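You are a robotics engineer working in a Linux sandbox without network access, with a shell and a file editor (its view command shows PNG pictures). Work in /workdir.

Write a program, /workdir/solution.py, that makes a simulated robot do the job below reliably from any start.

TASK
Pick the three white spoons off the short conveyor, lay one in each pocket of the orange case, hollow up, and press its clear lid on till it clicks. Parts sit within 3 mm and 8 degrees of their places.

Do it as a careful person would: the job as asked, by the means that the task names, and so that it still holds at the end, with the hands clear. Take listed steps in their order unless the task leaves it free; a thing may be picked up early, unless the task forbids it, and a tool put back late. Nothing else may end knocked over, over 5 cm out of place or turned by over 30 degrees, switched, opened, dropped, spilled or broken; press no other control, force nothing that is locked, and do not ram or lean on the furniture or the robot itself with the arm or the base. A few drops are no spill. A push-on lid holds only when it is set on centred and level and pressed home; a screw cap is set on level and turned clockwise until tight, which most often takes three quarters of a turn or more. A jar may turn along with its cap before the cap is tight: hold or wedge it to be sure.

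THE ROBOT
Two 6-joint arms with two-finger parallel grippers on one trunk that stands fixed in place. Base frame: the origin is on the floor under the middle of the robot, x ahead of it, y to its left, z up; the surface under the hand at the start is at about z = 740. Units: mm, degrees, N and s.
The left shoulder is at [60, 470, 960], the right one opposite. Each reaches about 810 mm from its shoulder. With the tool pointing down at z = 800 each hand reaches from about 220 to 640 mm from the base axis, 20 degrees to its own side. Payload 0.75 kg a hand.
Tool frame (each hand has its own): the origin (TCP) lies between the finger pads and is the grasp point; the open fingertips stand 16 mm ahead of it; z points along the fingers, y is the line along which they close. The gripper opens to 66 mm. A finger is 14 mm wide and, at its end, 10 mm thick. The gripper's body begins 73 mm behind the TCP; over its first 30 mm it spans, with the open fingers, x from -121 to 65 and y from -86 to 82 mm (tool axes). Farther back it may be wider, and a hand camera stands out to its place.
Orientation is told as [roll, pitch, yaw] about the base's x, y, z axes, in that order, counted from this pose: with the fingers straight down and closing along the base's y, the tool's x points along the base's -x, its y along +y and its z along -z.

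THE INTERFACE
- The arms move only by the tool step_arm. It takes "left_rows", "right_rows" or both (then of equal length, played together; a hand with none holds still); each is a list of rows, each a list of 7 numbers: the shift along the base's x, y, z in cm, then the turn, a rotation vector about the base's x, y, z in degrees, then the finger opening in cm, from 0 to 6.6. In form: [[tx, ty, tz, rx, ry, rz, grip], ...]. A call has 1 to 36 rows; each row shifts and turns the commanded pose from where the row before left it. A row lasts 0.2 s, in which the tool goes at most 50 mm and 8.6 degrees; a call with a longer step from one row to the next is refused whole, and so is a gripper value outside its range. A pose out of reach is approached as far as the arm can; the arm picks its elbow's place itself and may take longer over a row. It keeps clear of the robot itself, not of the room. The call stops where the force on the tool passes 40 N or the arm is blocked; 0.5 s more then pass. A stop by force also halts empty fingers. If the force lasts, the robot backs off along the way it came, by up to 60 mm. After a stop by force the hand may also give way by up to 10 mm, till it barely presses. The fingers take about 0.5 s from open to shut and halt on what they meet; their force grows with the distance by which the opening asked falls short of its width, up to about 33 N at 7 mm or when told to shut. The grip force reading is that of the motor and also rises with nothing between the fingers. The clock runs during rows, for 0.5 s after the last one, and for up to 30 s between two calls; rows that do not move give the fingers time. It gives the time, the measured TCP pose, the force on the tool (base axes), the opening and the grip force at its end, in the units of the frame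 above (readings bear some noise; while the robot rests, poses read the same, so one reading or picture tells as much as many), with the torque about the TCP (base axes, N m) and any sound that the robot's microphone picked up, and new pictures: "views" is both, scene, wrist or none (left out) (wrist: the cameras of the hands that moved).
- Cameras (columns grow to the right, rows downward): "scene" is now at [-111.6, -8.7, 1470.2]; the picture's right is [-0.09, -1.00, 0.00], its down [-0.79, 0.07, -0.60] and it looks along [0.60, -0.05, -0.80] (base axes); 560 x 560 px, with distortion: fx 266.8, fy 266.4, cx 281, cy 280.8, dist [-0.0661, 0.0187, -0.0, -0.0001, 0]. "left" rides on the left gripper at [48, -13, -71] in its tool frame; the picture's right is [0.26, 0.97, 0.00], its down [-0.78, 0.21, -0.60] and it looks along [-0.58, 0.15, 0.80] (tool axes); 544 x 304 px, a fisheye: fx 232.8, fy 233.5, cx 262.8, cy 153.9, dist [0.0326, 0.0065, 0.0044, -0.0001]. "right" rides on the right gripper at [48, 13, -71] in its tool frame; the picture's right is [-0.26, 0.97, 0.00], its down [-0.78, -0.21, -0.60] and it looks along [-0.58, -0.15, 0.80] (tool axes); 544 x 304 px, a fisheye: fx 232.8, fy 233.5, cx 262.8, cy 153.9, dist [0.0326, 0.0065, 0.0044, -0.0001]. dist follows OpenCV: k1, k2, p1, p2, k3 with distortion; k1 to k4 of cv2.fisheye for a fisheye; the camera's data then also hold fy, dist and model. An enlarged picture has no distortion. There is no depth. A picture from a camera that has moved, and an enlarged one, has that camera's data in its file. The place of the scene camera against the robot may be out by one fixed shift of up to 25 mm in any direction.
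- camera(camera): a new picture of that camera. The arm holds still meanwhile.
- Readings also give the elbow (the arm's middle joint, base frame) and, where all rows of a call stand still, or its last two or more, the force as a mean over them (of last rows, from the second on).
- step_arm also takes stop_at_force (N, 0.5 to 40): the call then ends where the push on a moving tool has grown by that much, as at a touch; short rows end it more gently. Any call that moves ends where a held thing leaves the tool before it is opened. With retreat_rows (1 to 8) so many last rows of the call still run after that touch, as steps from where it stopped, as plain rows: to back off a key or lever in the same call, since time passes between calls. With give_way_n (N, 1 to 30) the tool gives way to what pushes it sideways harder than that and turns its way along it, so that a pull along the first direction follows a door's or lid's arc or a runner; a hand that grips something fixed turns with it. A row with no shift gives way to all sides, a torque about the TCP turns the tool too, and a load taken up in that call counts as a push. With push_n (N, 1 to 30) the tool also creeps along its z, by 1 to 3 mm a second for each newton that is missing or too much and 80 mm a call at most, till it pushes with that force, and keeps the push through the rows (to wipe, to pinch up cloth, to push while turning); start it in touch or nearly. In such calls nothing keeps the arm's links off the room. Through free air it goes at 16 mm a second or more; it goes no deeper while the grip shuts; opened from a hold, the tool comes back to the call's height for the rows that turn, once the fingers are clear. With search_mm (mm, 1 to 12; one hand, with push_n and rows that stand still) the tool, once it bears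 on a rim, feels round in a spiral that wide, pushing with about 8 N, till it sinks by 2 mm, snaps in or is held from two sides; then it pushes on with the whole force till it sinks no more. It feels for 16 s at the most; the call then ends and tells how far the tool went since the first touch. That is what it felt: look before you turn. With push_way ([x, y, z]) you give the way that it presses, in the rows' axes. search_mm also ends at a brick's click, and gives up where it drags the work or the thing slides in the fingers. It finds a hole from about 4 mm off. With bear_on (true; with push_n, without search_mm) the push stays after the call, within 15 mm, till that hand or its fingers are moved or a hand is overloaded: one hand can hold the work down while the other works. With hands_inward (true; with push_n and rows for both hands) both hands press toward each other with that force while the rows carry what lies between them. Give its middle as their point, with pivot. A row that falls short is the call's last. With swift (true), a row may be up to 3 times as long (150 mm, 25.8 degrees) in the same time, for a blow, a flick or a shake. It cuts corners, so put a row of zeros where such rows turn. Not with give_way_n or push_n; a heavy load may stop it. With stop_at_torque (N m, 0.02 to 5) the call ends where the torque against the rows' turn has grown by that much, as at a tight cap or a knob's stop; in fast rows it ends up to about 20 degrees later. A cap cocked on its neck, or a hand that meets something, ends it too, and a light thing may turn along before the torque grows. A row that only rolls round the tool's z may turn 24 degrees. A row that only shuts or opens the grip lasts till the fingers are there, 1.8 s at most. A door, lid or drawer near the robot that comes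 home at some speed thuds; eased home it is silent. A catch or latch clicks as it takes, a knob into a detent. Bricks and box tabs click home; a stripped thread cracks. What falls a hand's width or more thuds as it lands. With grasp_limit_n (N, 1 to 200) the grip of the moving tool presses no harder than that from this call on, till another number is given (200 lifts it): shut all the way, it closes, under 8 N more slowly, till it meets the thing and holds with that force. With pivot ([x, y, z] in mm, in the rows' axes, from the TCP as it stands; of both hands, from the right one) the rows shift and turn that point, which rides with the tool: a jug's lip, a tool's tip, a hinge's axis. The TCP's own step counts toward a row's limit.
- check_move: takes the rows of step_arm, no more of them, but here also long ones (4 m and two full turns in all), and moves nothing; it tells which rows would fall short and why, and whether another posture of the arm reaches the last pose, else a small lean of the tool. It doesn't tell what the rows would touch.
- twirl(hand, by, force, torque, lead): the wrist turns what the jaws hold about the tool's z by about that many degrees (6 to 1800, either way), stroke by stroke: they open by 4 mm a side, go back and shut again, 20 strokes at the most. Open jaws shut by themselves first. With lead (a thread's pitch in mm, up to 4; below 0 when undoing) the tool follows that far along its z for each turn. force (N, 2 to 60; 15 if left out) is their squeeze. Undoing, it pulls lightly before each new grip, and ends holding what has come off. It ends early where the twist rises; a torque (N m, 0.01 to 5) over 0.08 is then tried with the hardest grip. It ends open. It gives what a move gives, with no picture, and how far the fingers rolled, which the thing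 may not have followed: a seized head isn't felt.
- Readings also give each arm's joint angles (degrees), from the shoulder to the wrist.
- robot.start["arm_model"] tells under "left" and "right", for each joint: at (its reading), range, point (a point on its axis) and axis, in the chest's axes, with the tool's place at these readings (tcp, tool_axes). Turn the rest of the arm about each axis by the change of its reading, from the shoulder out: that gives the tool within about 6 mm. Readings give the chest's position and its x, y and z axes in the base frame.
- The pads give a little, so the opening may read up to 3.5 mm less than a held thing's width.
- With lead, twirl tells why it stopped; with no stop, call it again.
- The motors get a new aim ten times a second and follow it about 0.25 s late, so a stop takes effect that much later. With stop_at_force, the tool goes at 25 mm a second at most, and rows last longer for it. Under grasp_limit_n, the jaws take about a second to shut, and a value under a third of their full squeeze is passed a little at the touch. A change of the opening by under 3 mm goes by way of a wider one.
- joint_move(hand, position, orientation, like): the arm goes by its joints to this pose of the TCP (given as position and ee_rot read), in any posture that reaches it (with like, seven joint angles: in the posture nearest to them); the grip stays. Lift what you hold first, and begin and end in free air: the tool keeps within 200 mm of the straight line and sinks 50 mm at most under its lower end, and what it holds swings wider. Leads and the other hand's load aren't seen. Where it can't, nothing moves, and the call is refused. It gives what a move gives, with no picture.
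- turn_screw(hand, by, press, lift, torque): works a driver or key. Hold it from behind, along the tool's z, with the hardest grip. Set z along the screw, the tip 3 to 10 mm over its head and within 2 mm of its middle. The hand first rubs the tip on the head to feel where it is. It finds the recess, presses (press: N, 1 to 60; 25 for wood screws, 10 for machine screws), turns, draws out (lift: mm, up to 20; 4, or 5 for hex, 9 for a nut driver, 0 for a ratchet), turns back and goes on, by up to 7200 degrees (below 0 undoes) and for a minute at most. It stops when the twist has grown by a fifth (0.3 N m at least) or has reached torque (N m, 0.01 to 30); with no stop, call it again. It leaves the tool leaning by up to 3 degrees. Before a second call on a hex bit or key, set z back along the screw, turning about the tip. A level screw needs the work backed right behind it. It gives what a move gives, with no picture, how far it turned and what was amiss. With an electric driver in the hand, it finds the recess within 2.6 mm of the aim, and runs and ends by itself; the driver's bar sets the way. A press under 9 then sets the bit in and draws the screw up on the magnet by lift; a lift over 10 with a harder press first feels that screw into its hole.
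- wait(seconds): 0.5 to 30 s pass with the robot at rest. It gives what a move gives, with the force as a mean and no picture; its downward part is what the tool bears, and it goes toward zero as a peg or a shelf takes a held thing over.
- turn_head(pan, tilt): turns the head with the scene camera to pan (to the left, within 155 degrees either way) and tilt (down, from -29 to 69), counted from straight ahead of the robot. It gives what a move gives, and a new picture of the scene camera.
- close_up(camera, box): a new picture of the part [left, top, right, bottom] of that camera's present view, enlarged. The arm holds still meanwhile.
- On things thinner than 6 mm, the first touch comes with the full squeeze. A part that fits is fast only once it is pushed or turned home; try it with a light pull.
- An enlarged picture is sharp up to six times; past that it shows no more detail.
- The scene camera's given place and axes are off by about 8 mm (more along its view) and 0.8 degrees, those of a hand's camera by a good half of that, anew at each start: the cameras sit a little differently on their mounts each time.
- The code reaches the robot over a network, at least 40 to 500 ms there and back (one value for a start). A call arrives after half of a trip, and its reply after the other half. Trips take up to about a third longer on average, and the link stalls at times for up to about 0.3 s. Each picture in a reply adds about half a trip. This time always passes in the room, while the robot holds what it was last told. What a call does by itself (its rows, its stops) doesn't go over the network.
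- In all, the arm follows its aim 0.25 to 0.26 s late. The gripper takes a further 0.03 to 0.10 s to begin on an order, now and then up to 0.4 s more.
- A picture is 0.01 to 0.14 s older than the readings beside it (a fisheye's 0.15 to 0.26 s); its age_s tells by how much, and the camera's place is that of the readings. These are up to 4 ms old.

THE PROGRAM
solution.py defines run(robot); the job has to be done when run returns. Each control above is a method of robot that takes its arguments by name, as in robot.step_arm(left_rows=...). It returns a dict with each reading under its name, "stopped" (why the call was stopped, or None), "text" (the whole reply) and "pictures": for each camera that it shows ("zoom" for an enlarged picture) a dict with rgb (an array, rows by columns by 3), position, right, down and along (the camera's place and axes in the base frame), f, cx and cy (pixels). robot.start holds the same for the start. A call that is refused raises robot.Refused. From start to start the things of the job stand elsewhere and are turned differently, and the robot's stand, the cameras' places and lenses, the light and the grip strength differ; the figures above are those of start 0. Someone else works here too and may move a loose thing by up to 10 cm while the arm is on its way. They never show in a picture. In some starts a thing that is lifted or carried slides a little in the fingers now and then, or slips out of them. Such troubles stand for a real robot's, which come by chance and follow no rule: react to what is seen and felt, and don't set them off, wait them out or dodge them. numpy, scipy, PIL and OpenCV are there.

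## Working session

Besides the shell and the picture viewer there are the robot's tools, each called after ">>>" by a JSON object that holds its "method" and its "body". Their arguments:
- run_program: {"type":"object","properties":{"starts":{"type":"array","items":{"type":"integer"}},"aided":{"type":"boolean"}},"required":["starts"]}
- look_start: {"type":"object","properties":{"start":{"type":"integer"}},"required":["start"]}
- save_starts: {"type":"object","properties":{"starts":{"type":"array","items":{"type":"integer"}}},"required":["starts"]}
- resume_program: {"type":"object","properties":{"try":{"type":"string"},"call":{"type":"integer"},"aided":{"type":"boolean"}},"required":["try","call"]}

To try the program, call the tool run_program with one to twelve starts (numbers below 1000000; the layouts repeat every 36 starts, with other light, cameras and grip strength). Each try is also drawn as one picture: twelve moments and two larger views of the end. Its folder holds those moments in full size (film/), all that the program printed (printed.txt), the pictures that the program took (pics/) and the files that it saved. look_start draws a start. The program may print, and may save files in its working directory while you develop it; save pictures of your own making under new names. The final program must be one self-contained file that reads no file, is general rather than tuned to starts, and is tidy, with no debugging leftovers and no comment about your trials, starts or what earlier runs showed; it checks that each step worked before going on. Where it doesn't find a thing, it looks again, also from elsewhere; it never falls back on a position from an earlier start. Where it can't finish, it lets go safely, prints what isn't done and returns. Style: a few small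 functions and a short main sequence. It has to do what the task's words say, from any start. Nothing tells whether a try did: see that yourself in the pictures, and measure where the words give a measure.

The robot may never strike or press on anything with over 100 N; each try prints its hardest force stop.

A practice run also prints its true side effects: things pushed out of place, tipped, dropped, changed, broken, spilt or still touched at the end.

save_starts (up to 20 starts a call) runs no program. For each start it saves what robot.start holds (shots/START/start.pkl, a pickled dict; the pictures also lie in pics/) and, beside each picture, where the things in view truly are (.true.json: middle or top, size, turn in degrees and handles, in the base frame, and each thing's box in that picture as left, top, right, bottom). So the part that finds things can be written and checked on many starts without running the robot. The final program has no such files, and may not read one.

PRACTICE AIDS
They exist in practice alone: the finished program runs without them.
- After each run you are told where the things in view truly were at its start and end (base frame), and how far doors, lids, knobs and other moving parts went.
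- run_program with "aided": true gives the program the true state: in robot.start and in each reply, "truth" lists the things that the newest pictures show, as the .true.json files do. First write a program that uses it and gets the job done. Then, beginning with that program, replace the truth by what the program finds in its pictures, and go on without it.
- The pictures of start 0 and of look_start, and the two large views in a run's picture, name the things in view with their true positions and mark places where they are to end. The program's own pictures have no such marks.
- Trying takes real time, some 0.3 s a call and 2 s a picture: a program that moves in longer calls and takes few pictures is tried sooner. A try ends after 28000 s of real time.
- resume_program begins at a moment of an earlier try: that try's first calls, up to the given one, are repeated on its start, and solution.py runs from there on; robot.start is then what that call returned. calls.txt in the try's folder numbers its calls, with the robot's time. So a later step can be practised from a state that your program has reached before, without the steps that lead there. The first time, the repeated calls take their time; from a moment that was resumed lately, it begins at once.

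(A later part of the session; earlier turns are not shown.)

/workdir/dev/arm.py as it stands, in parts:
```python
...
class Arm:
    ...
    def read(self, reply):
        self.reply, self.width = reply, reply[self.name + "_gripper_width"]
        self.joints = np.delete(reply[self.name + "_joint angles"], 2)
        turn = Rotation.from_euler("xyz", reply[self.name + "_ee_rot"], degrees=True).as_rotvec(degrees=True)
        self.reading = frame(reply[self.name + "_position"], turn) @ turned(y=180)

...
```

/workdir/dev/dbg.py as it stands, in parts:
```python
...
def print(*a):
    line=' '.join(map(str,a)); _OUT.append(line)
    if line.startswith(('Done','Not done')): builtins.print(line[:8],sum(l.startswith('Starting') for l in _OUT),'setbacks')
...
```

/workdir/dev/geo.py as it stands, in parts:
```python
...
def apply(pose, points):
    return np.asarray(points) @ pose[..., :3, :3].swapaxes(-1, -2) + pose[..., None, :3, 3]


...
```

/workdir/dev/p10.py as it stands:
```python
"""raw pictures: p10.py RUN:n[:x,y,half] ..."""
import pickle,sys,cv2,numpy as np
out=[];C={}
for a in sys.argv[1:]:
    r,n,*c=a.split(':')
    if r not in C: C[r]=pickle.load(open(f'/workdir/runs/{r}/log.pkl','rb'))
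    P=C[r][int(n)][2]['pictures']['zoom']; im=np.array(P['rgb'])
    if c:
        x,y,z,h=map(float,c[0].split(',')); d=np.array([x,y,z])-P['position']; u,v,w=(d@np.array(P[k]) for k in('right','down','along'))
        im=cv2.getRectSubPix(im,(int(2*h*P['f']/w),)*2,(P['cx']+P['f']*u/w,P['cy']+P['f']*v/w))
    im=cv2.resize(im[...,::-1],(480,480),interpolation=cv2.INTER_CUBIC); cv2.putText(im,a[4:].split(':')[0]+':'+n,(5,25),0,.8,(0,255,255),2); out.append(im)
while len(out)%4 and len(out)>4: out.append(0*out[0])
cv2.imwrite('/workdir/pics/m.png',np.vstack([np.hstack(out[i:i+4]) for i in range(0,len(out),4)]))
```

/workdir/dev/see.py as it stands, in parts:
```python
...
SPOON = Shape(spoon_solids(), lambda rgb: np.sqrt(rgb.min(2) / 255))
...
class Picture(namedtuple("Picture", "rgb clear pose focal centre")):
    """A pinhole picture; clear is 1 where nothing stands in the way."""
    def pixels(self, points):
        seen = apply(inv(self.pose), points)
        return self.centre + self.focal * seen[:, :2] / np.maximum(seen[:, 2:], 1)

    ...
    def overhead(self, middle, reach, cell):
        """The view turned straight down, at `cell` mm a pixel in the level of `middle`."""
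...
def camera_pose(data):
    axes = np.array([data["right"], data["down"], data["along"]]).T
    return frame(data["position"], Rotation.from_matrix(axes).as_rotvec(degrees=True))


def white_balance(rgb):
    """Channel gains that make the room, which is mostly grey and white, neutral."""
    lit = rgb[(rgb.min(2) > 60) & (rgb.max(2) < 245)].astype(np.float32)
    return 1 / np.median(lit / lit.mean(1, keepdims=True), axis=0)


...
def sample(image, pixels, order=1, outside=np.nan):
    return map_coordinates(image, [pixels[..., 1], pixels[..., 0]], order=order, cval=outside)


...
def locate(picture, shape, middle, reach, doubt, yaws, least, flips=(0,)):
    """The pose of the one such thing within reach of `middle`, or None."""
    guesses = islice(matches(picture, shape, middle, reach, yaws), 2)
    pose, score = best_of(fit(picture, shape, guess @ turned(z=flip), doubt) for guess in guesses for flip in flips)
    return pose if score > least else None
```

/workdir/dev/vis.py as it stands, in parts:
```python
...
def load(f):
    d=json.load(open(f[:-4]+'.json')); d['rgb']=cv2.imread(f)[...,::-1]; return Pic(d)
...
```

```bash
cd /workdir; export OMP_NUM_THREADS=1; python3 dev/j.py 031; grep -n "survey\|plan\|Starting" runs/031_start79/dbg.txt | cut -c1-250; grep -n "survey\|plan\|Starting" runs/031_start81/dbg.txt | cut -c1-250; df -h /workdir | tail -1; ls shots | head -50; ls shots/0
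```

```text
031_start65 Done: th  [+0.5 +0.7 z758 y0 t0] [+0.9 +0.3 z758 y-1 t0] [+0.7 +1.9 z758 y3 t0] lid z771 case moved 8 0
      the spoon has not gone down into its pocket | 64 long spoon (355.4 338.1 753.5 y-19.4 r0.9 p-0.3) d [ 2.6 -0.7  0.2 -0.3] 0.91 true [354.0, 338.0, 758.0] y-19.0 t0
031_start77 Done: th  [-0.6 -0.4 z758 y0 t0] [+0.0 +0.0 z758 y1 t0] [-0.4 +0.6 z758 y0 t0] lid z771 case moved 5 0
      a thing is no longer where it was | 44 FAILED spot long spoon expected (546.9 186.7 809.9 y133.1 r0.0 p0.0) last (517.3 194.4 809.9 y108.9 r0.1 p-0.3) 0.07 true [551.0, 238.0, 811.0] y12
031_start78 Done: th  [+0.0 +0.6 z758 y1 t0] [-1.0 +0.2 z758 y1 t0] [-1.0 -0.4 z758 y0 t0] lid z771 case moved 10 -3
      the spoon has not gone down into its pocket | 98 long spoon (332.3 205.4 754.2 y-170.5 r-1.4 p1.0) d [-2.4  0.4  1.4  0.2] 0.77 true [337.0, 206.0, 758.0] y-169.0 t0
031_start79 Not done  [+1.0 +0.1 z758 y-1 t0] [+6.6 -148.9 z814 y85 t180] [-0.0 +2.0 z758 y0 t0] lid z757 case moved 25 -11
      # 130 294.1 stopped in row 12 (right hand): the held thing left the tool; the commanded pose is now th
      stopped in row 12 (right hand): the held thin | # 130 294.1 stopped in row 12 (right hand): the held thing left the tool; the commanded pose is now th
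      something holds the fingers up | settle 142 3 [-0.6  0.7  4.9  0.1 -0.1  0.1] [-1.2, -0.6, -1.1]
      # 156 367.6 stopped in row 1 (right hand): the held thing left the tool; the commanded pose is now the
      stopped in row 1 (right hand): the held thing | # 156 367.6 stopped in row 1 (right hand): the held thing left the tool; the commanded pose is now the
      something holds the fingers up | settle 182 3 [ 0.8  1.   4.7  0.4  0.1 -0.1] [-1.5, 0.1, -0.3]
      the fingers missed the spoon | settle 196 4 [-1.4 -1.2  3.6 -0.3  0.4  0.3] [-4.2, -3.1, -0.8]
      something holds the fingers up | settle 239 3 [ 1.6  1.4  4.7  0.4 -0.4 -0.1] [7.9, 7.1, -1.2]
      something holds the fingers up | settle 252 3 [ 0.3  0.6  4.6  0.4 -0.1  0.2] [-4.9, -5.0, -0.9]
      # 284 733.1 stopped in row 2 (right hand): the held thing left the tool; the commanded pose is now the
      stopped in row 2 (right hand): the held thing | # 284 733.1 stopped in row 2 (right hand): the held thing left the tool; the commanded pose is now the
      something holds the fingers up | settle 296 3 [ 0.7  1.6  4.8  0.4 -0.3  0.1] [4.5, 3.7, -2.1]
      a thing is no longer where it was | 326 FAILED spot long spoon expected (441.8 -335.4 809.7 y85.7 r0.0 p0.0) last (436.1 -138.1 810.0 y92.2 r-0.2 p-0.4) 0.12 true [358.0, -146.0, 758.0] 
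      a thing is no longer where it was | 342 FAILED spot long spoon expected (342.7 -39.2 757.0 y67.1 r0.0 p0.0) last (354.2 -26.0 756.7 y17.0 r-1.8 p-7.6) 0.19 true [362.0, -25.0, 758.0] y17
      a thing does not look as expected | 369 FAILED confirm long spoon expected (-2.3 0.0 20.1 y-0.0 r0.0 p-10.0) last (-2.0 -0.1 19.9 y-0.3 r0.2 p-10.2) 0.01 true [362.0, -25.0, 758.0] y178.
      a thing is no longer where it was | 386 FAILED spot long spoon expected (510.7 -72.5 809.8 y62.8 r0.0 p0.0) last (517.5 -87.8 809.0 y85.4 r-7.3 p-0.8) 0.20 true [510.0, -82.0, 814.0] y-9
      a thing is no longer where it was | 403 FAILED spot long spoon expected (342.8 -39.2 757.0 y67.1 r0.0 p0.0) last (351.7 -27.1 756.8 y20.9 r-0.3 p-4.1) 0.23 true [362.0, -25.0, 758.0] y17
      a thing is no longer where it was | 419 FAILED spot long spoon expected (342.5 -38.7 757.0 y66.0 r0.0 p0.0) last (348.2 -30.4 757.0 y38.3 r-0.3 p-0.3) 0.10 true [362.0, -25.0, 758.0] y17
      a thing is no longer where it was | 436 FAILED spot long spoon expected (438.0 201.1 810.0 y84.7 r0.0 p0.0) last (450.7 206.2 809.4 y99.6 r-0.2 p-10.5) 0.17 true [362.0, -25.0, 758.0] y1
      a thing is no longer where it was | 452 FAILED spot long spoon expected (529.7 201.5 809.9 y75.0 r0.0 p0.0) last (508.0 207.8 809.9 y51.2 r0.4 p-0.0) 0.04 true [510.0, -82.0, 814.0] y-96
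      a thing is no longer where it was | 468 FAILED spot long spoon expected (342.8 -39.2 757.0 y67.0 r0.0 p0.0) last (347.1 -30.2 757.0 y35.6 r-0.4 p-0.1) 0.15 true [362.0, -25.0, 758.0] y17
      a thing is no longer where it was | 485 FAILED spot long spoon expected (529.3 201.2 810.0 y76.4 r0.0 p0.0) last (438.3 -92.3 810.1 y-87.1 r-0.9 p0.5) 0.12 true [510.0, -82.0, 814.0] y-9
031_start80 Done: th  [-2.9 +1.0 z758 y1 t0] [-0.1 -0.9 z758 y1 t0] [-1.0 +0.0 z758 y0 t0] lid z771 case moved 42 10
      the spoon has not gone down into its pocket | 117 long spoon (359.9 29.6 754.3 y-178.8 r-0.9 p-0.5) d [-4.1 -0.9  0.6 -0.6] 0.75 true [358.0, 32.0, 758.0] y-178.0 t0
      the spoon has not gone down into its pocket | 141 long spoon (360.4 94.0 754.5 y-175.7 r-0.2 p0.3) d [-2.  -2.1  0.9  2.8] 0.78 true [357.0, 96.0, 758.0] y-175.0 t0
      the lid has slid in the fingers | 227 spoon case (361.4 95.7 738.0 y91.6 r0.0 p-0.0) d [-0.1 -1.5  0.6  0. ] 0.51 true [359.0, 99.0, 750.0] y92.0 t0
031_start81 Not done  [-0.7 +0.6 z758 y0 t0] [+1.0 +0.1 z758 y0 t0] [+1.5 +0.6 z758 y1 t180] lid z757 case moved 12 6
      # 112 275.0 stopped in row 9 (left hand): the held thing left the tool; the commanded pose is now the
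      stopped in row 9 (left hand): the held thing  | # 112 275.0 stopped in row 9 (left hand): the held thing left the tool; the commanded pose is now the
      something holds the fingers up | settle 137 2 [ 2.3 -2.1  9.8 -0.4 -0.7  0. ] [6.2, -5.2, 0.8]
      something holds the fingers up | settle 148 2 [ 2.7 -2.2  9.5 -0.6 -0.8  0.1] [6.5, -6.2, 0.5]
      the spoon has not gone down into its pocket | 188 long spoon (325.4 280.6 751.9 y-6.3 r-8.6 p-4.2) d [-2.7 -1.3 -1.3  3.9] 0.55 true [331.0, 289.0, 758.0] y-8.0 t180
      the fingers missed the spoon | settle 198 1 [-0.8  0.1 -0.4  0.3  0.2 -0.5] [-0.1, -0.5, 3.2]
      the fingers missed the spoon | settle 213 3 [-0.7  0.4 -0.1  0.   0.2  0.1] [-3.5, 1.3, 2.2]
      a thing is no longer where it was | 224 FAILED spot long spoon expected (331.3 272.7 757.0 y174.7 r0.0 p0.0) last (339.5 279.1 756.1 y173.9 r-12.2 p-3.5) 0.25 true [332.0, 285.0, 758.0] 
      a thing is no longer where it was | 232 FAILED spot long spoon expected (331.2 272.7 757.0 y174.6 r0.0 p0.0) last (338.9 278.6 756.2 y176.0 r-10.4 p-1.9) 0.19 true [332.0, 285.0, 758.0] 
      a thing is no longer where it was | 239 FAILED spot long spoon expected (331.5 272.8 757.0 y174.5 r0.0 p0.0) last (334.6 275.5 756.3 y174.2 r11.3 p1.3) 0.42 true [332.0, 285.0, 758.0] y-
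      a thing is no longer where it was | 245 FAILED spot long spoon expected (331.3 272.7 757.0 y174.4 r0.0 p0.0) last (335.3 275.1 756.3 y174.5 r11.6 p3.2) 0.35 true [332.0, 285.0, 758.0] y-
      a thing is no longer where it was | 261 FAILED spot long spoon expected (333.6 271.2 757.0 y173.1 r0.0 p0.0) last (335.3 275.2 756.1 y174.1 r11.6 p3.2) 0.33 true [332.0, 285.0, 758.0] y-
      a thing is no longer where it was | 277 FAILED spot long spoon expected (333.2 272.3 756.9 y173.7 r0.0 p0.0) last (334.9 275.4 756.1 y174.3 r11.1 p3.6) 0.38 true [332.0, 285.0, 758.0] y-
      a thing is no longer where it was | 293 FAILED spot long spoon expected (417.3 384.5 810.0 y63.3 r0.0 p0.0) last (445.3 414.5 810.3 y53.5 r0.4 p2.5) 0.09 true [349.0, 406.0, 758.0] y-8.0
031_start82 Done: th  [-0.6 -0.2 z758 y0 t0] [+0.6 +0.2 z758 y0 t0] [+0.0 +0.0 z758 y0 t0] lid z771 case moved 18 -4
031_start83 Done: th  [+0.7 +0.2 z758 y0 t0] [+1.2 +1.9 z758 y0 t0] [-0.6 +0.8 z758 y0 t0] lid z771 case moved 9 0
031_start84 Not done  [+28.4 +28.8 z814 y-80 t0] [+27.0 -43.7 z814 y6 t0] [-25.3 -110.4 z814 y127 t0] lid z757 case moved 96 3
      no hand reaches the thing that has to be slid | survey 55 159.1 case (434.6 -40.0 740.2 y65.3 r0.1 p-0.1) lid (356.9 -281.1 740.0 y119.7 r0.0 p-0.0) [(495, 157, 810, 74), (483, -34, 811, 160), (496,
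      the case, the lid or a white spoon is not to  | survey 57 159.1 case False lid False [] set()
      the case, the lid or a white spoon is not to  | survey 69 205.8 case False lid False [] set()
      no hand reaches the thing that has to be slid | survey 82 237.7 case (434.6 -40.1 740.2 y65.3 r0.1 p-0.1) lid (356.9 -281.1 740.0 y119.7 r0.0 p-0.0) [(495, 157, 810, 74), (496, -161, 810, -78), (483
      the case, the lid or a white spoon is not to  | survey 84 237.7 case False lid False [] set()
      the case, the lid or a white spoon is not to  | survey 96 284.4 case False lid False [] set()
      no hand reaches the thing that has to be slid | survey 109 316.4 case (434.6 -40.1 740.2 y65.3 r0.1 p-0.1) lid (356.9 -281.0 740.0 y119.8 r0.0 p-0.0) [(495, 157, 810, 74), (483, -34, 811, 160), (496
      no hand reaches the thing that has to be slid | survey 112 316.4 case (434.6 -40.1 740.2 y65.3 r0.1 p-0.1) lid (356.9 -281.0 740.0 y120.0 r0.0 p-0.0) [(495, 157, 810, 74), (483, -34, 811, 160), (496
      no hand reaches the thing that has to be slid | survey 115 316.4 case (434.6 -40.1 740.2 y65.3 r0.1 p-0.1) lid (356.9 -281.0 740.0 y119.9 r0.0 p-0.0) [(495, 157, 810, 74), (483, -34, 811, 160), (496
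      no hand reaches the thing that has to be slid | survey 118 316.4 case (434.6 -40.1 740.2 y65.3 r0.1 p-0.1) lid (356.9 -281.0 740.0 y119.8 r0.0 p-0.0) [(495, 157, 810, 74), (483, -34, 811, 160), (496
031_start85 Done: th  [+0.8 +1.4 z758 y0 t0] [+0.9 +1.3 z758 y1 t0] [+0.4 +1.9 z758 y1 t0] lid z771 case moved 8 -1
      a thing is no longer where it was | 44 FAILED spot long spoon expected (542.8 137.5 809.9 y-115.8 r0.0 p-0.0) last (433.4 168.2 739.9 y166.3 r-0.5 p-1.0) 0.05 true [560.0, 193.0, 814.0] 
031_start86 Done: th  [+1.0 +1.3 z758 y0 t0] [-0.6 +0.7 z758 y1 t0] [-0.8 +1.2 z758 y0 t0] lid z771 case moved 23 -9
      a thing is no longer where it was | 127 FAILED spot long spoon expected (536.5 -12.8 809.9 y-113.4 r0.0 p-0.0) last (542.2 -5.3 809.4 y-111.4 r-0.6 p1.4) 0.11 true [537.0, -12.0, 814.0] 
      a thing is no longer where it was | 134 FAILED spot long spoon expected (536.5 -12.8 809.9 y-113.4 r0.0 p-0.0) last (542.3 -5.0 809.5 y-111.7 r-1.5 p1.0) 0.10 true [537.0, -12.0, 814.0] 
      # 207 572.9 stopped in row 10 (right hand): the held thing left the tool; the commanded pose is now th
      stopped in row 10 (right hand): the held thin | # 207 572.9 stopped in row 10 (right hand): the held thing left the tool; the commanded pose is now th
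      the lid has slid in the fingers | 244 spoon case (342.5 128.6 737.9 y-78.0 r0.2 p-0.0) d [-0.2 -0.4  1.2  0. ] 0.72 true [342.0, 131.0, 750.0] y-78.0 t0
031_start87 Done: th  [+0.0 +2.0 z758 y0 t0] [-0.0 -1.0 z758 y0 t0] [+0.0 -0.0 z758 y-1 t0] lid z771 case moved 8 0
2:survey 42 96.8 case (392.4 -78.3 740.1 y100.1 r0.2 p-0.0) lid (352.3 -322.2 739.9 y77.0 r-0.0 p-0.0) [(512, -103, 810, -47), (508, -197, 810, -69), (506, 73, 810, -169)] set()
6:survey 57 130.8 case (368.2 -83.3 740.1 y88.7 r0.1 p-0.0) lid (352.3 -322.2 739.9 y77.2 r-0.0 p-0.0) [(512, -103, 810, -47), (508, -197, 810, -69), (506, 73, 810, -169)] set()
7:plan 57 spoon right cost -0.2 from (507.9 -197.2 809.5 y-68.9 r0.0 p0.0) lean 10 roll 0 to (366.9 -143.2 754.1 y178.7 r0.0 p0.1) 0
20:survey 87 194.5 case (368.2 -83.4 740.1 y88.8 r0.1 p-0.0) lid (352.3 -322.2 739.9 y77.1 r-0.0 p-0.0) [(512, -103, 810, -47), (506, 73, 810, -169)] {0}
21:plan 87 spoon left cost 0.3 from (506.1 73.1 810.0 y-169.1 r0.0 p-0.0) lean 10 roll 0 to (369.5 -23.4 754.1 y178.8 r0.0 p0.1) 1
34:survey 120 259.4 case (368.1 -83.2 740.2 y88.7 r0.0 p-0.1) lid (352.3 -322.2 739.9 y77.0 r-0.0 p-0.0) [(512, -103, 810, -47)] {0, 2}
35:plan 120 spoon right cost 0.6 from (511.7 -102.7 809.9 y-47.2 r0.0 p0.0) lean 10 roll 0 to (368.1 -83.2 754.2 y178.7 r0.1 p0.0) 0
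41:Starting the step again: stopped in row 12 (right hand): the held thing left the tool; the commanded pose is now the measured one
42:survey 135 301.1 case (368.1 -83.2 740.2 y88.7 r0.0 p-0.0) lid (352.3 -322.3 739.9 y77.1 r-0.0 p-0.0) [(502, -91, 810, -66)] {0, 2}
43:plan 135 spoon right cost 0.7 from (501.8 -91.4 809.6 y-66.1 r0.0 p0.0) lean 10 roll 0 to (368.2 -83.2 754.2 y178.7 r0.0 p0.0) 0
47:Starting the step again: something holds the fingers up
48:survey 148 335.4 case (368.1 -83.2 740.2 y88.7 r0.0 p-0.1) lid (352.3 -322.3 739.9 y77.1 r-0.0 p-0.0) [(502, -91, 810, -66)] {0, 2}
49:plan 148 spoon right cost 0.4 from (501.9 -91.4 809.6 y-66.1 r0.0 p0.0) lean -10 roll 0 to (368.1 -83.2 754.2 y178.7 r0.1 p0.0) 0
54:Starting the step again: stopped in row 1 (right hand): the held thing left the tool; the commanded pose is now the measured one
55:survey 161 374.6 case (368.1 -83.2 740.2 y88.7 r0.0 p-0.1) lid (352.3 -322.3 739.9 y77.1 r-0.0 p-0.0) [(501, -91, 810, -65)] {0, 2}
59:survey 175 422.6 case (368.1 -83.2 740.2 y88.7 r0.0 p-0.1) lid (352.2 -322.3 739.9 y77.1 r-0.0 p-0.0) [(485, -89, 810, -105)] {0, 2}
60:plan 175 spoon right cost -0.0 from (484.7 -88.9 810.0 y-104.6 r0.0 p-0.0) lean 10 roll 0 to (368.1 -83.2 754.2 y178.7 r0.1 p0.0) 0
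64:Starting the step again: something holds the fingers up
65:survey 188 456.1 case (368.1 -83.2 740.2 y88.7 r0.0 p-0.0) lid (352.3 -322.3 739.9 y77.1 r-0.0 p-0.0) [(484, -90, 810, -113)] {0, 2}
66:plan 188 spoon right cost 0.6 from (483.8 -90.0 810.0 y-112.6 r0.0 p-0.0) lean -0 roll 0 to (368.2 -83.2 754.2 y178.7 r0.0 p0.0) 0
70:Starting the step again: the fingers missed the spoon
71:survey 204 496.4 case (368.1 -83.2 740.2 y88.7 r0.0 p-0.0) lid (352.3 -322.3 739.9 y77.1 r-0.0 p-0.0) [(486, -89, 810, -105)] {0, 2}
75:survey 218 533.2 case (368.1 -83.2 740.2 y88.7 r0.0 p-0.0) lid (352.3 -322.3 739.9 y77.1 r-0.0 p-0.0) [(484, -77, 810, -106)] {0, 2}
79:survey 232 581.9 case (368.1 -83.2 740.2 y88.7 r0.0 p-0.1) lid (352.3 -322.3 739.9 y77.1 r-0.0 p-0.0) [(501, -79, 810, -105)] {0, 2}
80:plan 232 spoon right cost -0.0 from (501.1 -79.5 809.9 y-104.8 r0.0 p-0.0) lean 10 roll 0 to (368.1 -83.2 754.2 y178.7 r0.1 p0.0) 0
84:Starting the step again: something holds the fingers up
85:survey 245 618.2 case (368.1 -83.2 740.2 y88.7 r0.0 p-0.0) lid (352.3 -322.3 739.9 y77.1 r-0.0 p-0.0) [(501, -80, 810, -105)] {0, 2}
86:plan 245 spoon right cost 0.6 from (501.1 -79.5 809.9 y-104.8 r0.0 p-0.0) lean 10 roll 0 to (368.2 -83.2 754.2 y178.7 r0.0 p0.0) 0
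90:Starting the step again: something holds the fingers up
91:survey 258 653.8 case (368.1 -83.2 740.2 y88.7 r0.0 p-0.1) lid (352.3 -322.3 739.9 y77.1 r-0.0 p-0.0) [(501, -80, 810, -105)] {0, 2}
95:survey 275 702.4 case (368.1 -83.2 740.2 y88.7 r0.0 p-0.1) lid (352.2 -322.3 739.9 y77.1 r-0.0 p-0.0) [(514, -88, 810, -103)] {0, 2}
96:plan 275 spoon right cost 0.0 from (514.2 -88.3 809.9 y-102.8 r0.0 p-0.0) lean 10 roll 0 to (368.1 -83.2 754.2 y178.7 r0.1 p0.0) 0
101:Starting the step again: stopped in row 2 (right hand): the held thing left the tool; the commanded pose is now the measured one
102:survey 289 740.2 case (368.1 -83.2 740.2 y88.7 r0.0 p-0.1) lid (352.3 -322.3 739.9 y77.1 r-0.0 p-0.0) [(515, -89, 810, -105)] {0, 2}
103:plan 289 spoon right cost 0.6 from (514.7 -89.0 810.0 y-104.5 r0.0 p-0.0) lean 10 roll 0 to (368.1 -83.2 754.2 y178.7 r0.1 p0.0) 0
107:Starting the step again: something holds the fingers up
108:survey 302 773.3 case (368.1 -83.2 740.2 y88.7 r0.1 p-0.1) lid (352.3 -322.3 739.9 y77.0 r-0.0 p-0.0) [(515, -89, 810, -104)] {0, 2}
112:survey 314 809.4 case (368.1 -83.2 740.2 y88.7 r0.0 p-0.1) lid (352.3 -322.3 739.9 y77.1 r-0.0 p-0.0) [] {0, 2}
113:plan 324 spoon right cost 0.1 from (441.8 -335.4 809.7 y85.7 r0.0 p0.0) lean 10 roll 0 to (368.2 -83.2 754.2 y178.7 r0.1 p0.0) 0
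115:Starting the step again: a thing is no longer where it was
116:survey 330 881.9 case (368.1 -83.2 740.2 y88.7 r0.0 p-0.1) lid (352.3 -322.3 739.9 y77.1 r-0.0 p-0.0) [] {0, 2}
117:plan 340 spoon right cost 0.5 from (342.7 -39.2 757.0 y67.1 r0.0 p0.0) lean -0 roll 0 to (368.1 -83.2 754.2 y178.7 r0.1 p0.0) 0
119:Starting the step again: a thing is no longer where it was
120:survey 346 948.8 case (368.1 -83.2 740.2 y88.7 r0.0 p-0.0) lid (352.3 -322.3 739.9 y77.2 r-0.0 p-0.0) [] {0, 2}
121:plan 356 spoon right cost 0.4 from (513.1 -77.3 809.9 y-100.0 r0.0 p-0.0) lean -10 roll 0 to (368.1 -83.2 754.2 y178.7 r0.0 p0.0) 0
127:Starting the step again: a thing does not look as expected
128:survey 374 1035.3 case (368.1 -83.2 740.2 y88.7 r0.0 p-0.1) lid (352.3 -322.3 739.9 y77.2 r-0.0 p-0.0) [] {0, 2}
129:plan 384 spoon right cost 1.0 from (510.7 -72.5 809.8 y62.8 r0.0 p0.0) lean 10 roll 0 to (368.1 -83.2 754.2 y178.7 r0.1 p0.0) 0
131:Starting the step again: a thing is no longer where it was
132:survey 391 1103.9 case (368.1 -83.2 740.2 y88.7 r0.0 p-0.0) lid (352.3 -322.3 739.9 y77.0 r-0.0 p-0.0) [] {0, 2}
133:plan 401 spoon right cost 0.5 from (342.8 -39.2 757.0 y67.1 r0.0 p0.0) lean -0 roll 0 to (368.1 -83.2 754.2 y178.7 r0.0 p0.0) 0
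135:Starting the step again: a thing is no longer where it was
136:survey 407 1169.0 case (368.1 -83.2 740.2 y88.7 r0.0 p-0.0) lid (352.3 -322.2 739.9 y77.2 r-0.0 p-0.0) [] {0, 2}
137:plan 417 spoon right cost 0.7 from (342.5 -38.7 757.0 y66.0 r0.0 p0.0) lean 10 roll 0 to (368.1 -83.2 754.2 y178.7 r0.0 p0.0) 0
139:Starting the step again: a thing is no longer where it was
140:survey 424 1238.0 case (368.1 -83.2 740.2 y88.7 r0.0 p-0.1) lid (352.2 -322.2 739.9 y77.2 r-0.0 p-0.0) [] {0, 2}
141:plan 434 spoon left cost 2.4 from (438.0 201.1 810.0 y84.7 r0.0 p0.0) lean -10 roll 0 to (312.1 55.0 740.0 y-75.0 r0.0 p0.0) None
143:Starting the step again: a thing is no longer where it was
144:survey 440 1309.8 case (368.1 -83.2 740.2 y88.7 r0.0 p-0.1) lid (352.3 -322.2 739.9 y77.1 r-0.0 p-0.0) [] {0, 2}
145:plan 450 spoon left cost 2.3 from (529.7 201.5 809.9 y75.0 r0.0 p0.0) lean 10 roll 0 to (312.1 55.0 740.0 y-75.0 r0.0 p0.0) None
147:Starting the step again: a thing is no longer where it was
148:survey 456 1378.2 case (368.1 -83.2 740.2 y88.7 r0.0 p-0.1) lid (352.3 -322.2 739.9 y77.0 r-0.0 p-0.0) [] {0, 2}
149:plan 466 spoon right cost 0.9 from (342.8 -39.2 757.0 y67.0 r0.0 p0.0) lean 10 roll 0 to (368.2 -83.2 754.2 y178.7 r0.1 p0.0) 0
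151:Starting the step again: a thing is no longer where it was
152:survey 473 1451.5 case (368.1 -83.2 740.2 y88.7 r0.0 p-0.1) lid (352.3 -322.2 739.9 y77.2 r-0.0 p-0.0) [] {0, 2}
153:plan 483 spoon left cost 2.5 from (529.3 201.2 810.0 y76.4 r0.0 p0.0) lean -10 roll 0 to (312.1 55.0 740.0 y-75.0 r0.0 p0.0) None
155:Starting the step again: a thing is no longer where it was
2:survey 41 92.6 case (350.7 337.1 740.0 y-105.2 r0.0 p0.0) lid (305.4 0.8 740.0 y89.1 r-0.0 p0.0) [(489, 89, 810, 163), (463, 327, 810, -131), (470, -16, 810, 91)] set()
6:survey 53 128.8 case (338.4 340.9 740.1 y-99.6 r0.1 p0.0) lid (305.4 0.8 740.0 y89.1 r-0.0 p0.0) [(489, 89, 810, 163), (463, 327, 810, -131), (470, -16, 810, 91)] set()
7:plan 53 spoon left cost -0.9 from (463.2 326.8 809.9 y-131.4 r0.0 p-0.0) lean -0 roll 0 to (348.4 400.1 754.1 y-9.6 r-0.0 p0.1) 0
20:survey 76 180.6 case (338.4 340.9 740.1 y-99.5 r0.1 p0.0) lid (305.4 0.8 740.0 y89.2 r-0.0 p0.0) [(489, 89, 810, 163), (470, -16, 810, 91)] {0}
21:plan 76 spoon left cost -0.3 from (489.4 89.2 809.9 y162.8 r0.0 p0.0) lean -0 roll 0 to (338.4 340.9 754.1 y-9.5 r-0.0 p0.1) 0
34:survey 103 242.7 case (338.4 341.0 740.1 y-99.5 r0.1 p0.0) lid (305.4 0.9 740.0 y89.2 r-0.0 p0.0) [(470, -16, 810, 91)] {0, 1}
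35:plan 103 spoon left cost 1.6 from (470.1 -16.2 809.9 y90.6 r0.0 p0.0) lean 20 roll 0 to (449.1 85.0 810.0 y90.0 r0.0 p0.0) None
41:Starting the step again: stopped in row 9 (left hand): the held thing left the tool; the commanded pose is now the measured one
42:survey 117 281.4 case (338.4 341.0 740.1 y-99.5 r0.1 p0.0) lid (305.4 0.8 740.0 y89.2 r-0.0 p0.0) [(454, 174, 810, -82)] {0, 1}
46:survey 131 319.9 case (338.4 341.0 740.1 y-99.5 r0.1 p0.0) lid (305.4 0.8 740.0 y89.9 r-0.0 p0.0) [(446, 152, 810, -81)] {0, 1}
47:plan 131 spoon left cost -0.5 from (446.3 152.4 810.0 y-80.8 r0.0 p0.0) lean -0 roll 0 to (328.4 281.8 754.1 y-9.5 r-0.0 p0.1) 0
51:Starting the step again: something holds the fingers up
52:survey 142 349.6 case (338.4 341.0 740.1 y-99.6 r0.1 p0.0) lid (305.4 0.8 740.0 y89.2 r-0.0 p0.0) [(446, 152, 810, -81)] {0, 1}
53:plan 142 spoon left cost -0.4 from (446.3 152.4 810.0 y-80.8 r0.0 p0.0) lean -0 roll 0 to (328.4 281.8 754.1 y-9.6 r-0.0 p0.1) 0
57:Starting the step again: something holds the fingers up
58:survey 153 379.4 case (338.4 341.0 740.1 y-99.5 r0.1 p0.0) lid (305.4 0.8 740.0 y89.2 r-0.0 p0.0) [(446, 152, 810, -81)] {0, 1}
62:survey 164 412.3 case (338.4 341.0 740.1 y-99.5 r0.1 p0.0) lid (305.4 0.8 740.0 y89.2 r-0.0 p0.0) [(448, 139, 810, -59)] {0, 1}
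63:plan 164 spoon left cost -0.7 from (448.5 139.5 809.9 y-58.5 r0.0 p0.0) lean -0 roll 0 to (328.4 281.8 754.1 y-9.5 r-0.0 p0.1) 0
76:Starting the step again: the spoon has not gone down into its pocket
77:survey 193 464.1 case (338.4 341.0 740.1 y-99.6 r0.1 p0.0) lid (305.4 0.8 740.0 y89.1 r-0.0 p0.0) [(321, 277, 757, -6)] {0, 1} true [331.0, 289.0, 758.0] y-8.0 t180
78:plan 193 spoon left cost -0.7 from (320.7 277.3 757.0 y-6.2 r0.0 p0.0) lean -0 roll 0 to (328.3 281.8 754.1 y-9.6 r-0.0 p0.1) 0
82:Starting the step again: the fingers missed the spoon
83:survey 206 504.7 case (338.4 340.7 740.1 y-99.6 r0.1 p0.0) lid (305.4 0.8 740.0 y89.9 r-0.0 p0.0) [(321, 276, 757, -8)] {0, 1} true [331.0, 288.0, 758.0] y-8.0 t180
84:plan 206 spoon left cost -0.3 from (321.2 276.4 757.0 y-8.0 r0.0 p0.0) lean -0 roll 0 to (328.4 281.6 754.1 y-9.6 r-0.0 p0.1) 0
88:Starting the step again: the fingers missed the spoon
89:survey 221 544.2 case (338.6 338.5 740.1 y-99.2 r0.2 p0.0) lid (305.4 0.8 740.0 y90.0 r-0.0 p0.0) [(331, 273, 757, 175)] {0, 1} true [332.0, 285.0, 758.0] y-7.0 t180
90:plan 221 spoon left cost 0.5 from (331.3 272.7 757.0 y174.7 r0.0 p0.0) lean -0 roll 0 to (329.0 279.2 754.1 y-9.2 r-0.0 p0.2) 0
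92:Starting the step again: a thing is no longer where it was
93:survey 229 582.5 case (338.6 338.5 740.1 y-99.2 r0.1 p0.0) lid (305.4 0.8 740.0 y89.1 r-0.0 p0.0) [(331, 273, 757, 175)] {0, 1} true [332.0, 285.0, 758.0] y-7.0 t180
94:plan 229 spoon left cost -0.3 from (331.2 272.7 757.0 y174.6 r0.0 p0.0) lean -0 roll 0 to (329.0 279.2 754.1 y-9.2 r-0.0 p0.1) 0
96:Starting the step again: a thing is no longer where it was
97:survey 237 620.0 case (338.6 338.5 740.1 y-99.2 r0.1 p0.0) lid (305.4 0.8 740.0 y89.9 r-0.0 p0.0) [(331, 273, 757, 174)] {0, 1} true [332.0, 285.0, 758.0] y-7.0 t180
98:plan 237 spoon left cost -0.1 from (331.5 272.8 757.0 y174.5 r0.0 p0.0) lean -0 roll 0 to (329.0 279.2 754.1 y-9.2 r-0.0 p0.1) 0
100:Starting the step again: a thing is no longer where it was
101:survey 243 643.0 case (338.6 338.5 740.1 y-99.2 r0.1 p0.0) lid (305.4 0.8 740.0 y89.1 r-0.0 p0.0) [(331, 273, 757, 174)] {0, 1} true [332.0, 285.0, 758.0] y-7.0 t180
102:plan 243 spoon left cost -0.3 from (331.3 272.7 757.0 y174.4 r0.0 p0.0) lean -0 roll 0 to (329.0 279.2 754.1 y-9.2 r-0.0 p0.1) 0
104:Starting the step again: a thing is no longer where it was
105:survey 249 666.8 case (338.6 338.5 740.1 y-99.2 r0.1 p0.0) lid (305.4 0.8 740.0 y89.2 r-0.0 p0.0) [] {0, 1}
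106:plan 259 spoon left cost -0.3 from (333.6 271.2 757.0 y173.1 r0.0 p0.0) lean -0 roll 0 to (329.0 279.2 754.1 y-9.2 r-0.0 p0.1) 0
108:Starting the step again: a thing is no longer where it was
109:survey 265 733.8 case (338.6 338.5 740.1 y-99.2 r0.1 p0.0) lid (305.4 0.8 740.0 y89.1 r-0.0 p0.0) [] {0, 1}
110:plan 275 spoon left cost -0.3 from (333.2 272.3 756.9 y173.7 r0.0 p0.0) lean -0 roll 0 to (329.0 279.2 754.1 y-9.2 r-0.0 p0.1) 0
112:Starting the step again: a thing is no longer where it was
113:survey 281 804.0 case (338.6 338.5 740.1 y-99.2 r0.1 p0.0) lid (305.4 0.8 740.0 y89.1 r-0.0 p0.0) [] {0, 1}
114:plan 291 spoon left cost -0.2 from (417.3 384.5 810.0 y63.3 r0.0 p0.0) lean -10 roll 0 to (329.0 279.2 754.1 y-9.2 r-0.0 p0.1) 0
116:Starting the step again: a thing is no longer where it was
/dev/vda        252G  3.7G   78G   5% /
0
1
10
11
12
13
14
15
16
17
18
19
2
20
21
22
23
24
25
26
27
28
29
3
30
31
32
33
34
35
4
5
6
7
8
9
pics
start.pkl
```

```bash
cd /workdir; export OMP_NUM_THREADS=1; python3 - <<'E'
import pickle
for r,ns in (('031_start79',range(130,150)),('031_start81',range(112,136))):
    L=pickle.load(open(f'runs/{r}/log.pkl','rb'))
    for n in ns:
        k,kw,x=L[n]
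        if k=='close_up': print(r,n,kw,x['pictures']['zoom']['rgb'].shape,round(x['pictures']['zoom']['f']),[(t['centre'],t['yaw'],t['tilt']) for t in x['truth'] if t['name']=='long spoon' and t['centre'][2]>800])
E
python3 dev/p10.py 031_start79:134:502,-91,814,60 031_start79:138 031_start79:140 031_start79:123 031_start81:116:454,174,814,60 031_start81:134 031_start81:136 031_start81:193
```

```text
031_start79 133 {'camera': 'scene', 'box': [260, 206, 443, 389]} (560, 560, 3) 688 [([502.0, -94.0, 814.0], -76.0, 180)]
031_start79 134 {'camera': 'scene', 'box': [125, 207, 306, 388]} (560, 560, 3) 697 [([502.0, -94.0, 814.0], -76.0, 180)]
031_start79 135 {'camera': 'scene', 'box': [269, 270, 343, 344]} (560, 560, 3) 1753 [([502.0, -94.0, 814.0], -76.0, 180)]
031_start79 137 {'camera': 'right', 'box': [113, 2, 413, 302]} (544, 544, 3) 315 [([502.0, -94.0, 814.0], -76.0, 180)]
031_start79 139 {'camera': 'right', 'box': [113, 2, 413, 302]} (544, 544, 3) 315 [([502.0, -94.0, 814.0], -76.0, 180)]
031_start79 146 {'camera': 'scene', 'box': [260, 206, 443, 389]} (560, 560, 3) 688 [([502.0, -94.0, 814.0], -76.0, 180)]
031_start79 147 {'camera': 'scene', 'box': [125, 207, 306, 388]} (560, 560, 3) 697 [([502.0, -94.0, 814.0], -76.0, 180)]
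031_start79 148 {'camera': 'scene', 'box': [269, 270, 343, 344]} (560, 560, 3) 1753 [([502.0, -94.0, 814.0], -76.0, 180)]
031_start81 115 {'camera': 'scene', 'box': [243, 177, 491, 425]} (560, 560, 3) 677 [([463.0, 183.0, 819.0], -84.0, 165)]
031_start81 116 {'camera': 'scene', 'box': [54, 180, 306, 432]} (560, 560, 3) 663 [([463.0, 183.0, 819.0], -84.0, 165)]
031_start81 117 {'camera': 'scene', 'box': [83, 270, 203, 390]} (560, 560, 3) 1384 [([463.0, 183.0, 819.0], -84.0, 165)]
031_start81 119 {'camera': 'left', 'box': [113, 2, 413, 302]} (544, 544, 3) 315 [([463.0, 183.0, 819.0], -84.0, 165)]
031_start81 129 {'camera': 'scene', 'box': [243, 177, 491, 425]} (560, 560, 3) 677 [([461.0, 161.0, 814.0], -72.0, 180)]
031_start81 130 {'camera': 'scene', 'box': [54, 180, 306, 432]} (560, 560, 3) 663 [([461.0, 161.0, 814.0], -72.0, 180)]
031_start81 131 {'camera': 'scene', 'box': [83, 270, 203, 390]} (560, 560, 3) 1384 [([461.0, 161.0, 814.0], -72.0, 180)]
031_start81 133 {'camera': 'left', 'box': [113, 2, 413, 302]} (544, 544, 3) 315 [([461.0, 161.0, 814.0], -72.0, 180)]
031_start81 135 {'camera': 'left', 'box': [113, 2, 413, 302]} (544, 544, 3) 315 [([461.0, 161.0, 814.0], -72.0, 180)]Traceback (most recent call last):
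  File "/workdir/dev/p10.py", line 7, in <module>
    P=C[r][int(n)][2]['pictures']['zoom']; im=np.array(P['rgb'])
      ~~~~~~~~~~~~~~~~~~~~~~~~~~~^^^^^^^^
KeyError: 'zoom'
```

```bash
cd /workdir; export OMP_NUM_THREADS=1; python3 dev/p10.py 031_start79:135:502,-94,814,55 031_start79:137:502,-94,814,55 031_start79:139 031_start79:124 031_start81:130:461,161,814,55 031_start81:133:461,161,814,55 031_start81:135 031_start81:193 || (python3 - <<'E'
import pickle
L=pickle.load(open('/workdir/runs/031_start79/log.pkl','rb'))
print([(n,L[n][0]) for n in range(118,131)])
E
)
```

```text
(no output)
```

View /workdir/pics/m.png

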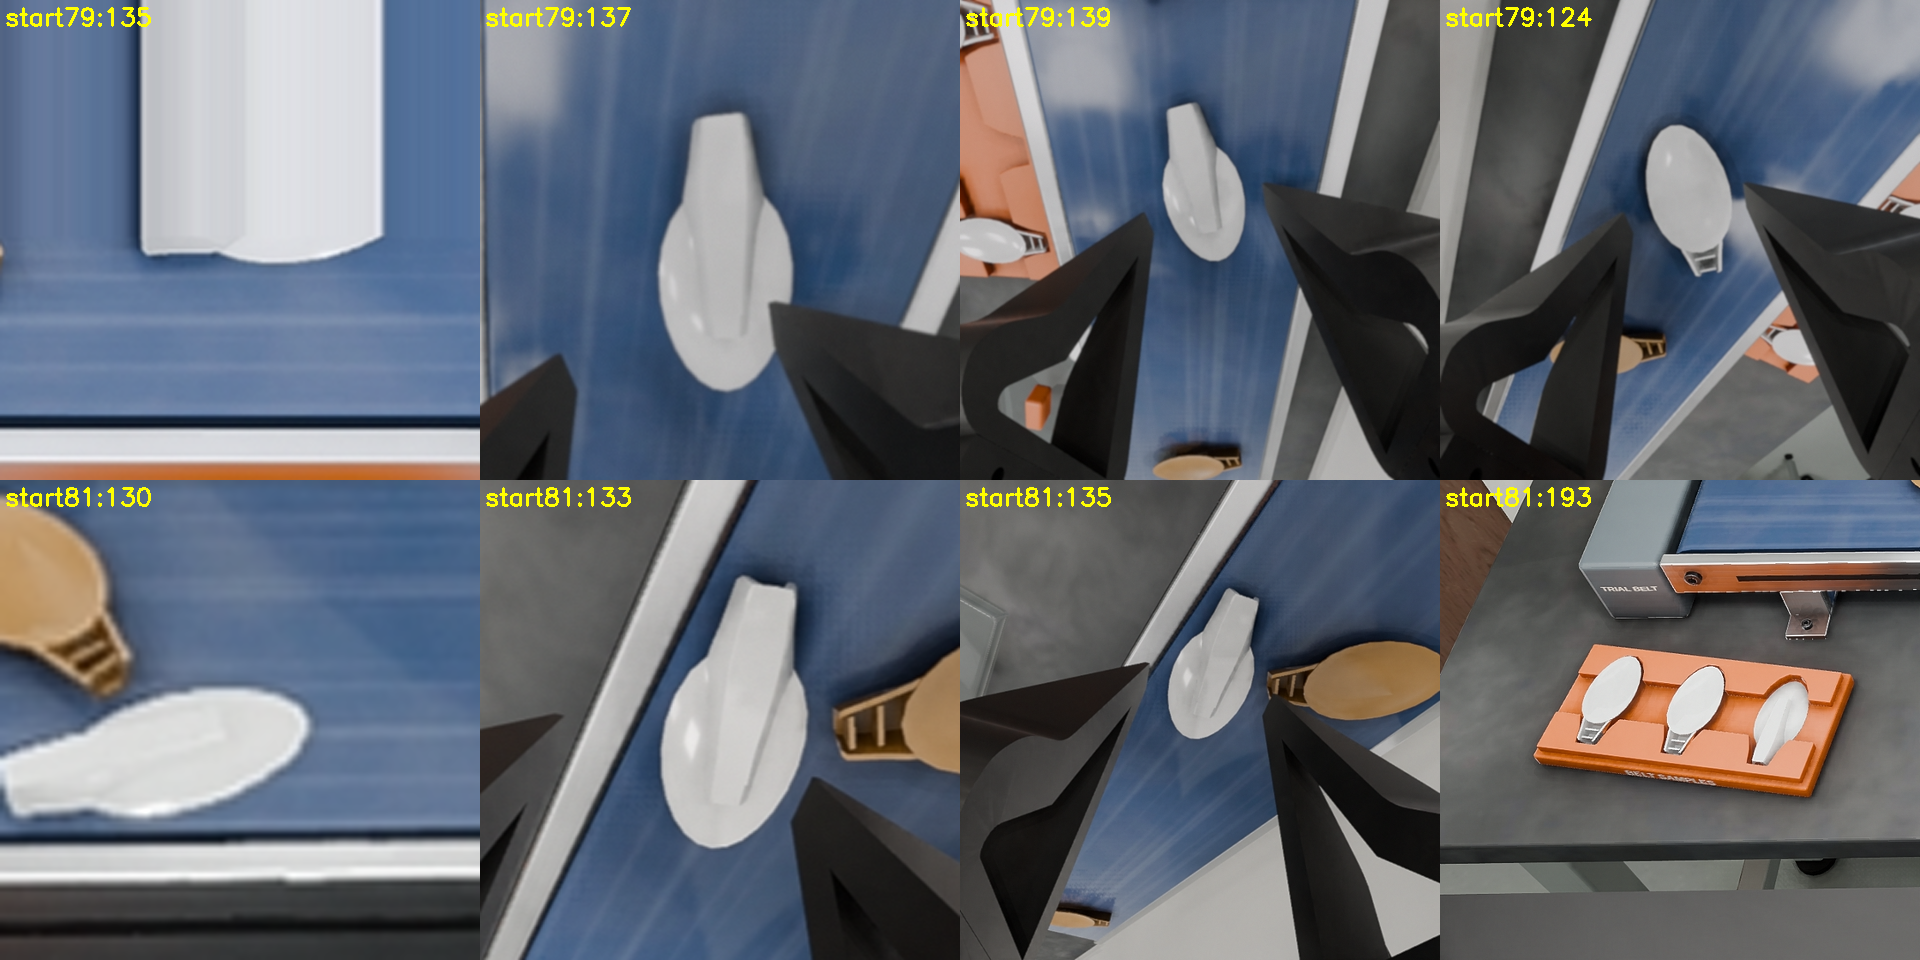

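```bash
cd /workdir; export OMP_NUM_THREADS=1; cat > dev/q1.py <<'E'
"""crops of spoons with truth from logs -> /tmp/crops_X.pkl"""
import pickle,sys,os
exec(open('/workdir/dev/geo.py').read()); exec(open('/workdir/dev/see.py').read())
D=[]
for d in sys.argv[2:]:
    L=pickle.load(open(d+'/log.pkl','rb')); gains=white_balance(L[1][2]['pictures']['scene']['rgb']); seen=set()
    first=next(int(l.split()[1]) for l in open(d+'/dbg.txt') if l.startswith('calibrated'))
    for n,(k,kw,r) in enumerate(L):
        if k!='close_up' or n<first: continue
        z=r['pictures']['zoom']; cam=kw['camera']
        rgb=np.float32(z['rgb']*(gains if cam=='scene' else white_balance(z['rgb'])))
        P=Picture(rgb,np.ones_like(rgb[...,0]),camera_pose(z),z['f'],np.array([z['cx'],z['cy']]))
        for t in r['truth']:
            if t['name']!='long spoon': continue
            px=P.pixels([t['centre']])[0]
            if not ((px>40)&(px<rgb.shape[0]-40)).all(): continue
            if cam!='scene' and (norm(P.pose[:3,3]-t['centre'])>230 or t['centre'][2]>825): continue
            key=(cam,z['f']>900,tuple(t['centre']),t['yaw']) if cam=='scene' else n
            if key in seen: continue
            seen.add(key); D.append((os.path.basename(d),n,cam,t,tuple(P._replace(rgb=np.uint8(np.clip(rgb,0,255)),clear=None))))
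pickle.dump(D,open(sys.argv[1],'wb')); print(len(D))
E
time python3 dev/q1.py /tmp/crops31.pkl runs/031_*
cat > dev/q2.py <<'E'
import pickle,sys,os
exec(open('/workdir/dev/geo.py').read()); exec(open('/workdir/dev/see.py').read())
UP=SPOON._replace(solids=[s*(1,1,-1)+(0,0,8) for s in SPOON.solids])
TILTED=(8,8,2,8,8,15)
out=[]
for run_,n,cam,t,P in pickle.load(open(sys.argv[1],'rb')):
    if cam!='scene': continue
    P=Picture(*P); P=P._replace(rgb=np.float32(P.rgb),clear=np.ones(P.rgb.shape[:2],np.float32))
    c=np.array(t['centre'])-(0,0,4); top=P if P.focal>900 else P.overhead(c*(1,1,0)+(0,0,780),110,1)
    sh=UP if t['tilt']>90 else SPOON
    pose=locate(top,sh,c,45,TILTED,t['yaw']+np.arange(-10,11,10),.3)
    if pose is None: print(run_,n,'none',t['centre'],t['tilt']); continue
    out.append((run_,n,P.focal>900,t,tuple(top),pose))
pickle.dump(out,open(sys.argv[2],'wb'))
E
time python3 dev/q2.py /tmp/crops31.pkl /tmp/fit31.pkl
```

```text
428
031_start65 187 none [329.0, 288.0, 758.0] 0
031_start77 158 none [377.0, 72.0, 758.0] 0
031_start80 272 none [352.0, 105.0, 758.0] 0
031_start85 177 none [381.0, 89.0, 758.0] 0
real	0m31.336s
user	0m28.176s
sys	0m2.811s

real	0m25.223s
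user	0m23.529s
sys	0m1.680s
```

```bash
cd /workdir; export OMP_NUM_THREADS=1; cat > dev/q3.py <<'E'
import pickle,sys,os
exec(open('/workdir/dev/geo.py').read()); exec(open('/workdir/dev/see.py').read())
def patch(P,pose):
    xs,ys=np.meshgrid(np.arange(-40,40,.5),np.arange(-22,22,.5))
    px=P.pixels(apply(pose,np.c_[xs.ravel(),ys.ravel(),np.full(xs.size,7.5)])).reshape(*xs.shape,2)
    return np.dstack([sample(P.rgb[...,k],px,1,0) for k in range(3)])
def ribs(P,pose):
    pts=np.array([[(x,y,7.5) for x in np.arange(-32,-17,.5)] for y in (-1.5,0,1.5)]).reshape(-1,3)
    v=sample(P.rgb.min(2),P.pixels(apply(pose,pts)),1,0).reshape(3,-1).mean(0)
    return 1-v.min()/v.max(), (np.minimum(np.maximum.accumulate(v),np.maximum.accumulate(v[::-1])[::-1])-v).max()/v.max()
R=[];T=[]
for f in sys.argv[1:]:
  for run_,n,sharp,t,P,pose in pickle.load(open(f,'rb')):
    P=Picture(*P); r=ribs(P,pose); R.append((sharp,t['tilt']>90,t['centre'][2]>800,*r)); T.append((r[1],sharp,t['tilt']>90,patch(P,pose),f"{run_[9:]}:{n} {r[0]:.2f} {r[1]:.2f}"))
R=np.array(R,float); np.set_printoptions(precision=2,suppress=True)
for sharp in (0,1):
  for up in (0,1):
    for belt in (0,1):
        m=(R[:,0]==sharp)&(R[:,1]==up)&(R[:,2]==belt)
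        if m.any(): print('sharp',sharp,'upturned',up,'belt',belt,m.sum(),np.percentile(R[m,3],(0,5,50,95,100)),np.percentile(R[m,4],(0,5,50,95,100)))
rows=[]
for sharp in (0,1):
  for up in (0,1):
    S=sorted([t for t in T if t[1]==sharp and t[2]==up],key=lambda t:-t[0] if up else t[0])[:12 if not up else 6]
    ims=[]
    for s in S:
        im=cv2.resize(np.uint8(np.clip(s[3],0,255))[...,::-1],None,fx=1.5,fy=1.5); cv2.putText(im,s[4],(2,14),0,.5,(0,255,255),1); ims.append(im)
    while len(ims)%6: ims.append(0*ims[0])
    rows+=[np.hstack(ims[i:i+6]) for i in range(0,len(ims),6)]
cv2.imwrite('/workdir/pics/m.png',np.vstack(rows))
E
python3 dev/q3.py /tmp/fit31.pkl
```

```text
sharp 0 upturned 0 belt 0 66 [0.2  0.23 0.42 0.6  0.74] [0.05 0.11 0.27 0.47 0.5 ]
sharp 0 upturned 0 belt 1 43 [0.24 0.26 0.41 0.56 0.81] [0.15 0.18 0.26 0.41 0.51]
sharp 0 upturned 1 belt 0 3 [0.01 0.01 0.01 0.01 0.01] [0. 0. 0. 0. 0.]
sharp 0 upturned 1 belt 1 13 [0.01 0.01 0.02 0.04 0.04] [0.   0.   0.01 0.01 0.02]
sharp 1 upturned 0 belt 0 40 [0.42 0.44 0.51 0.58 0.58] [0.41 0.41 0.49 0.53 0.56]
sharp 1 upturned 0 belt 1 6 [0.31 0.34 0.47 0.49 0.49] [0.3  0.33 0.44 0.49 0.49]
sharp 1 upturned 1 belt 0 3 [0.   0.   0.   0.01 0.01] [0. 0. 0. 0. 0.]
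```

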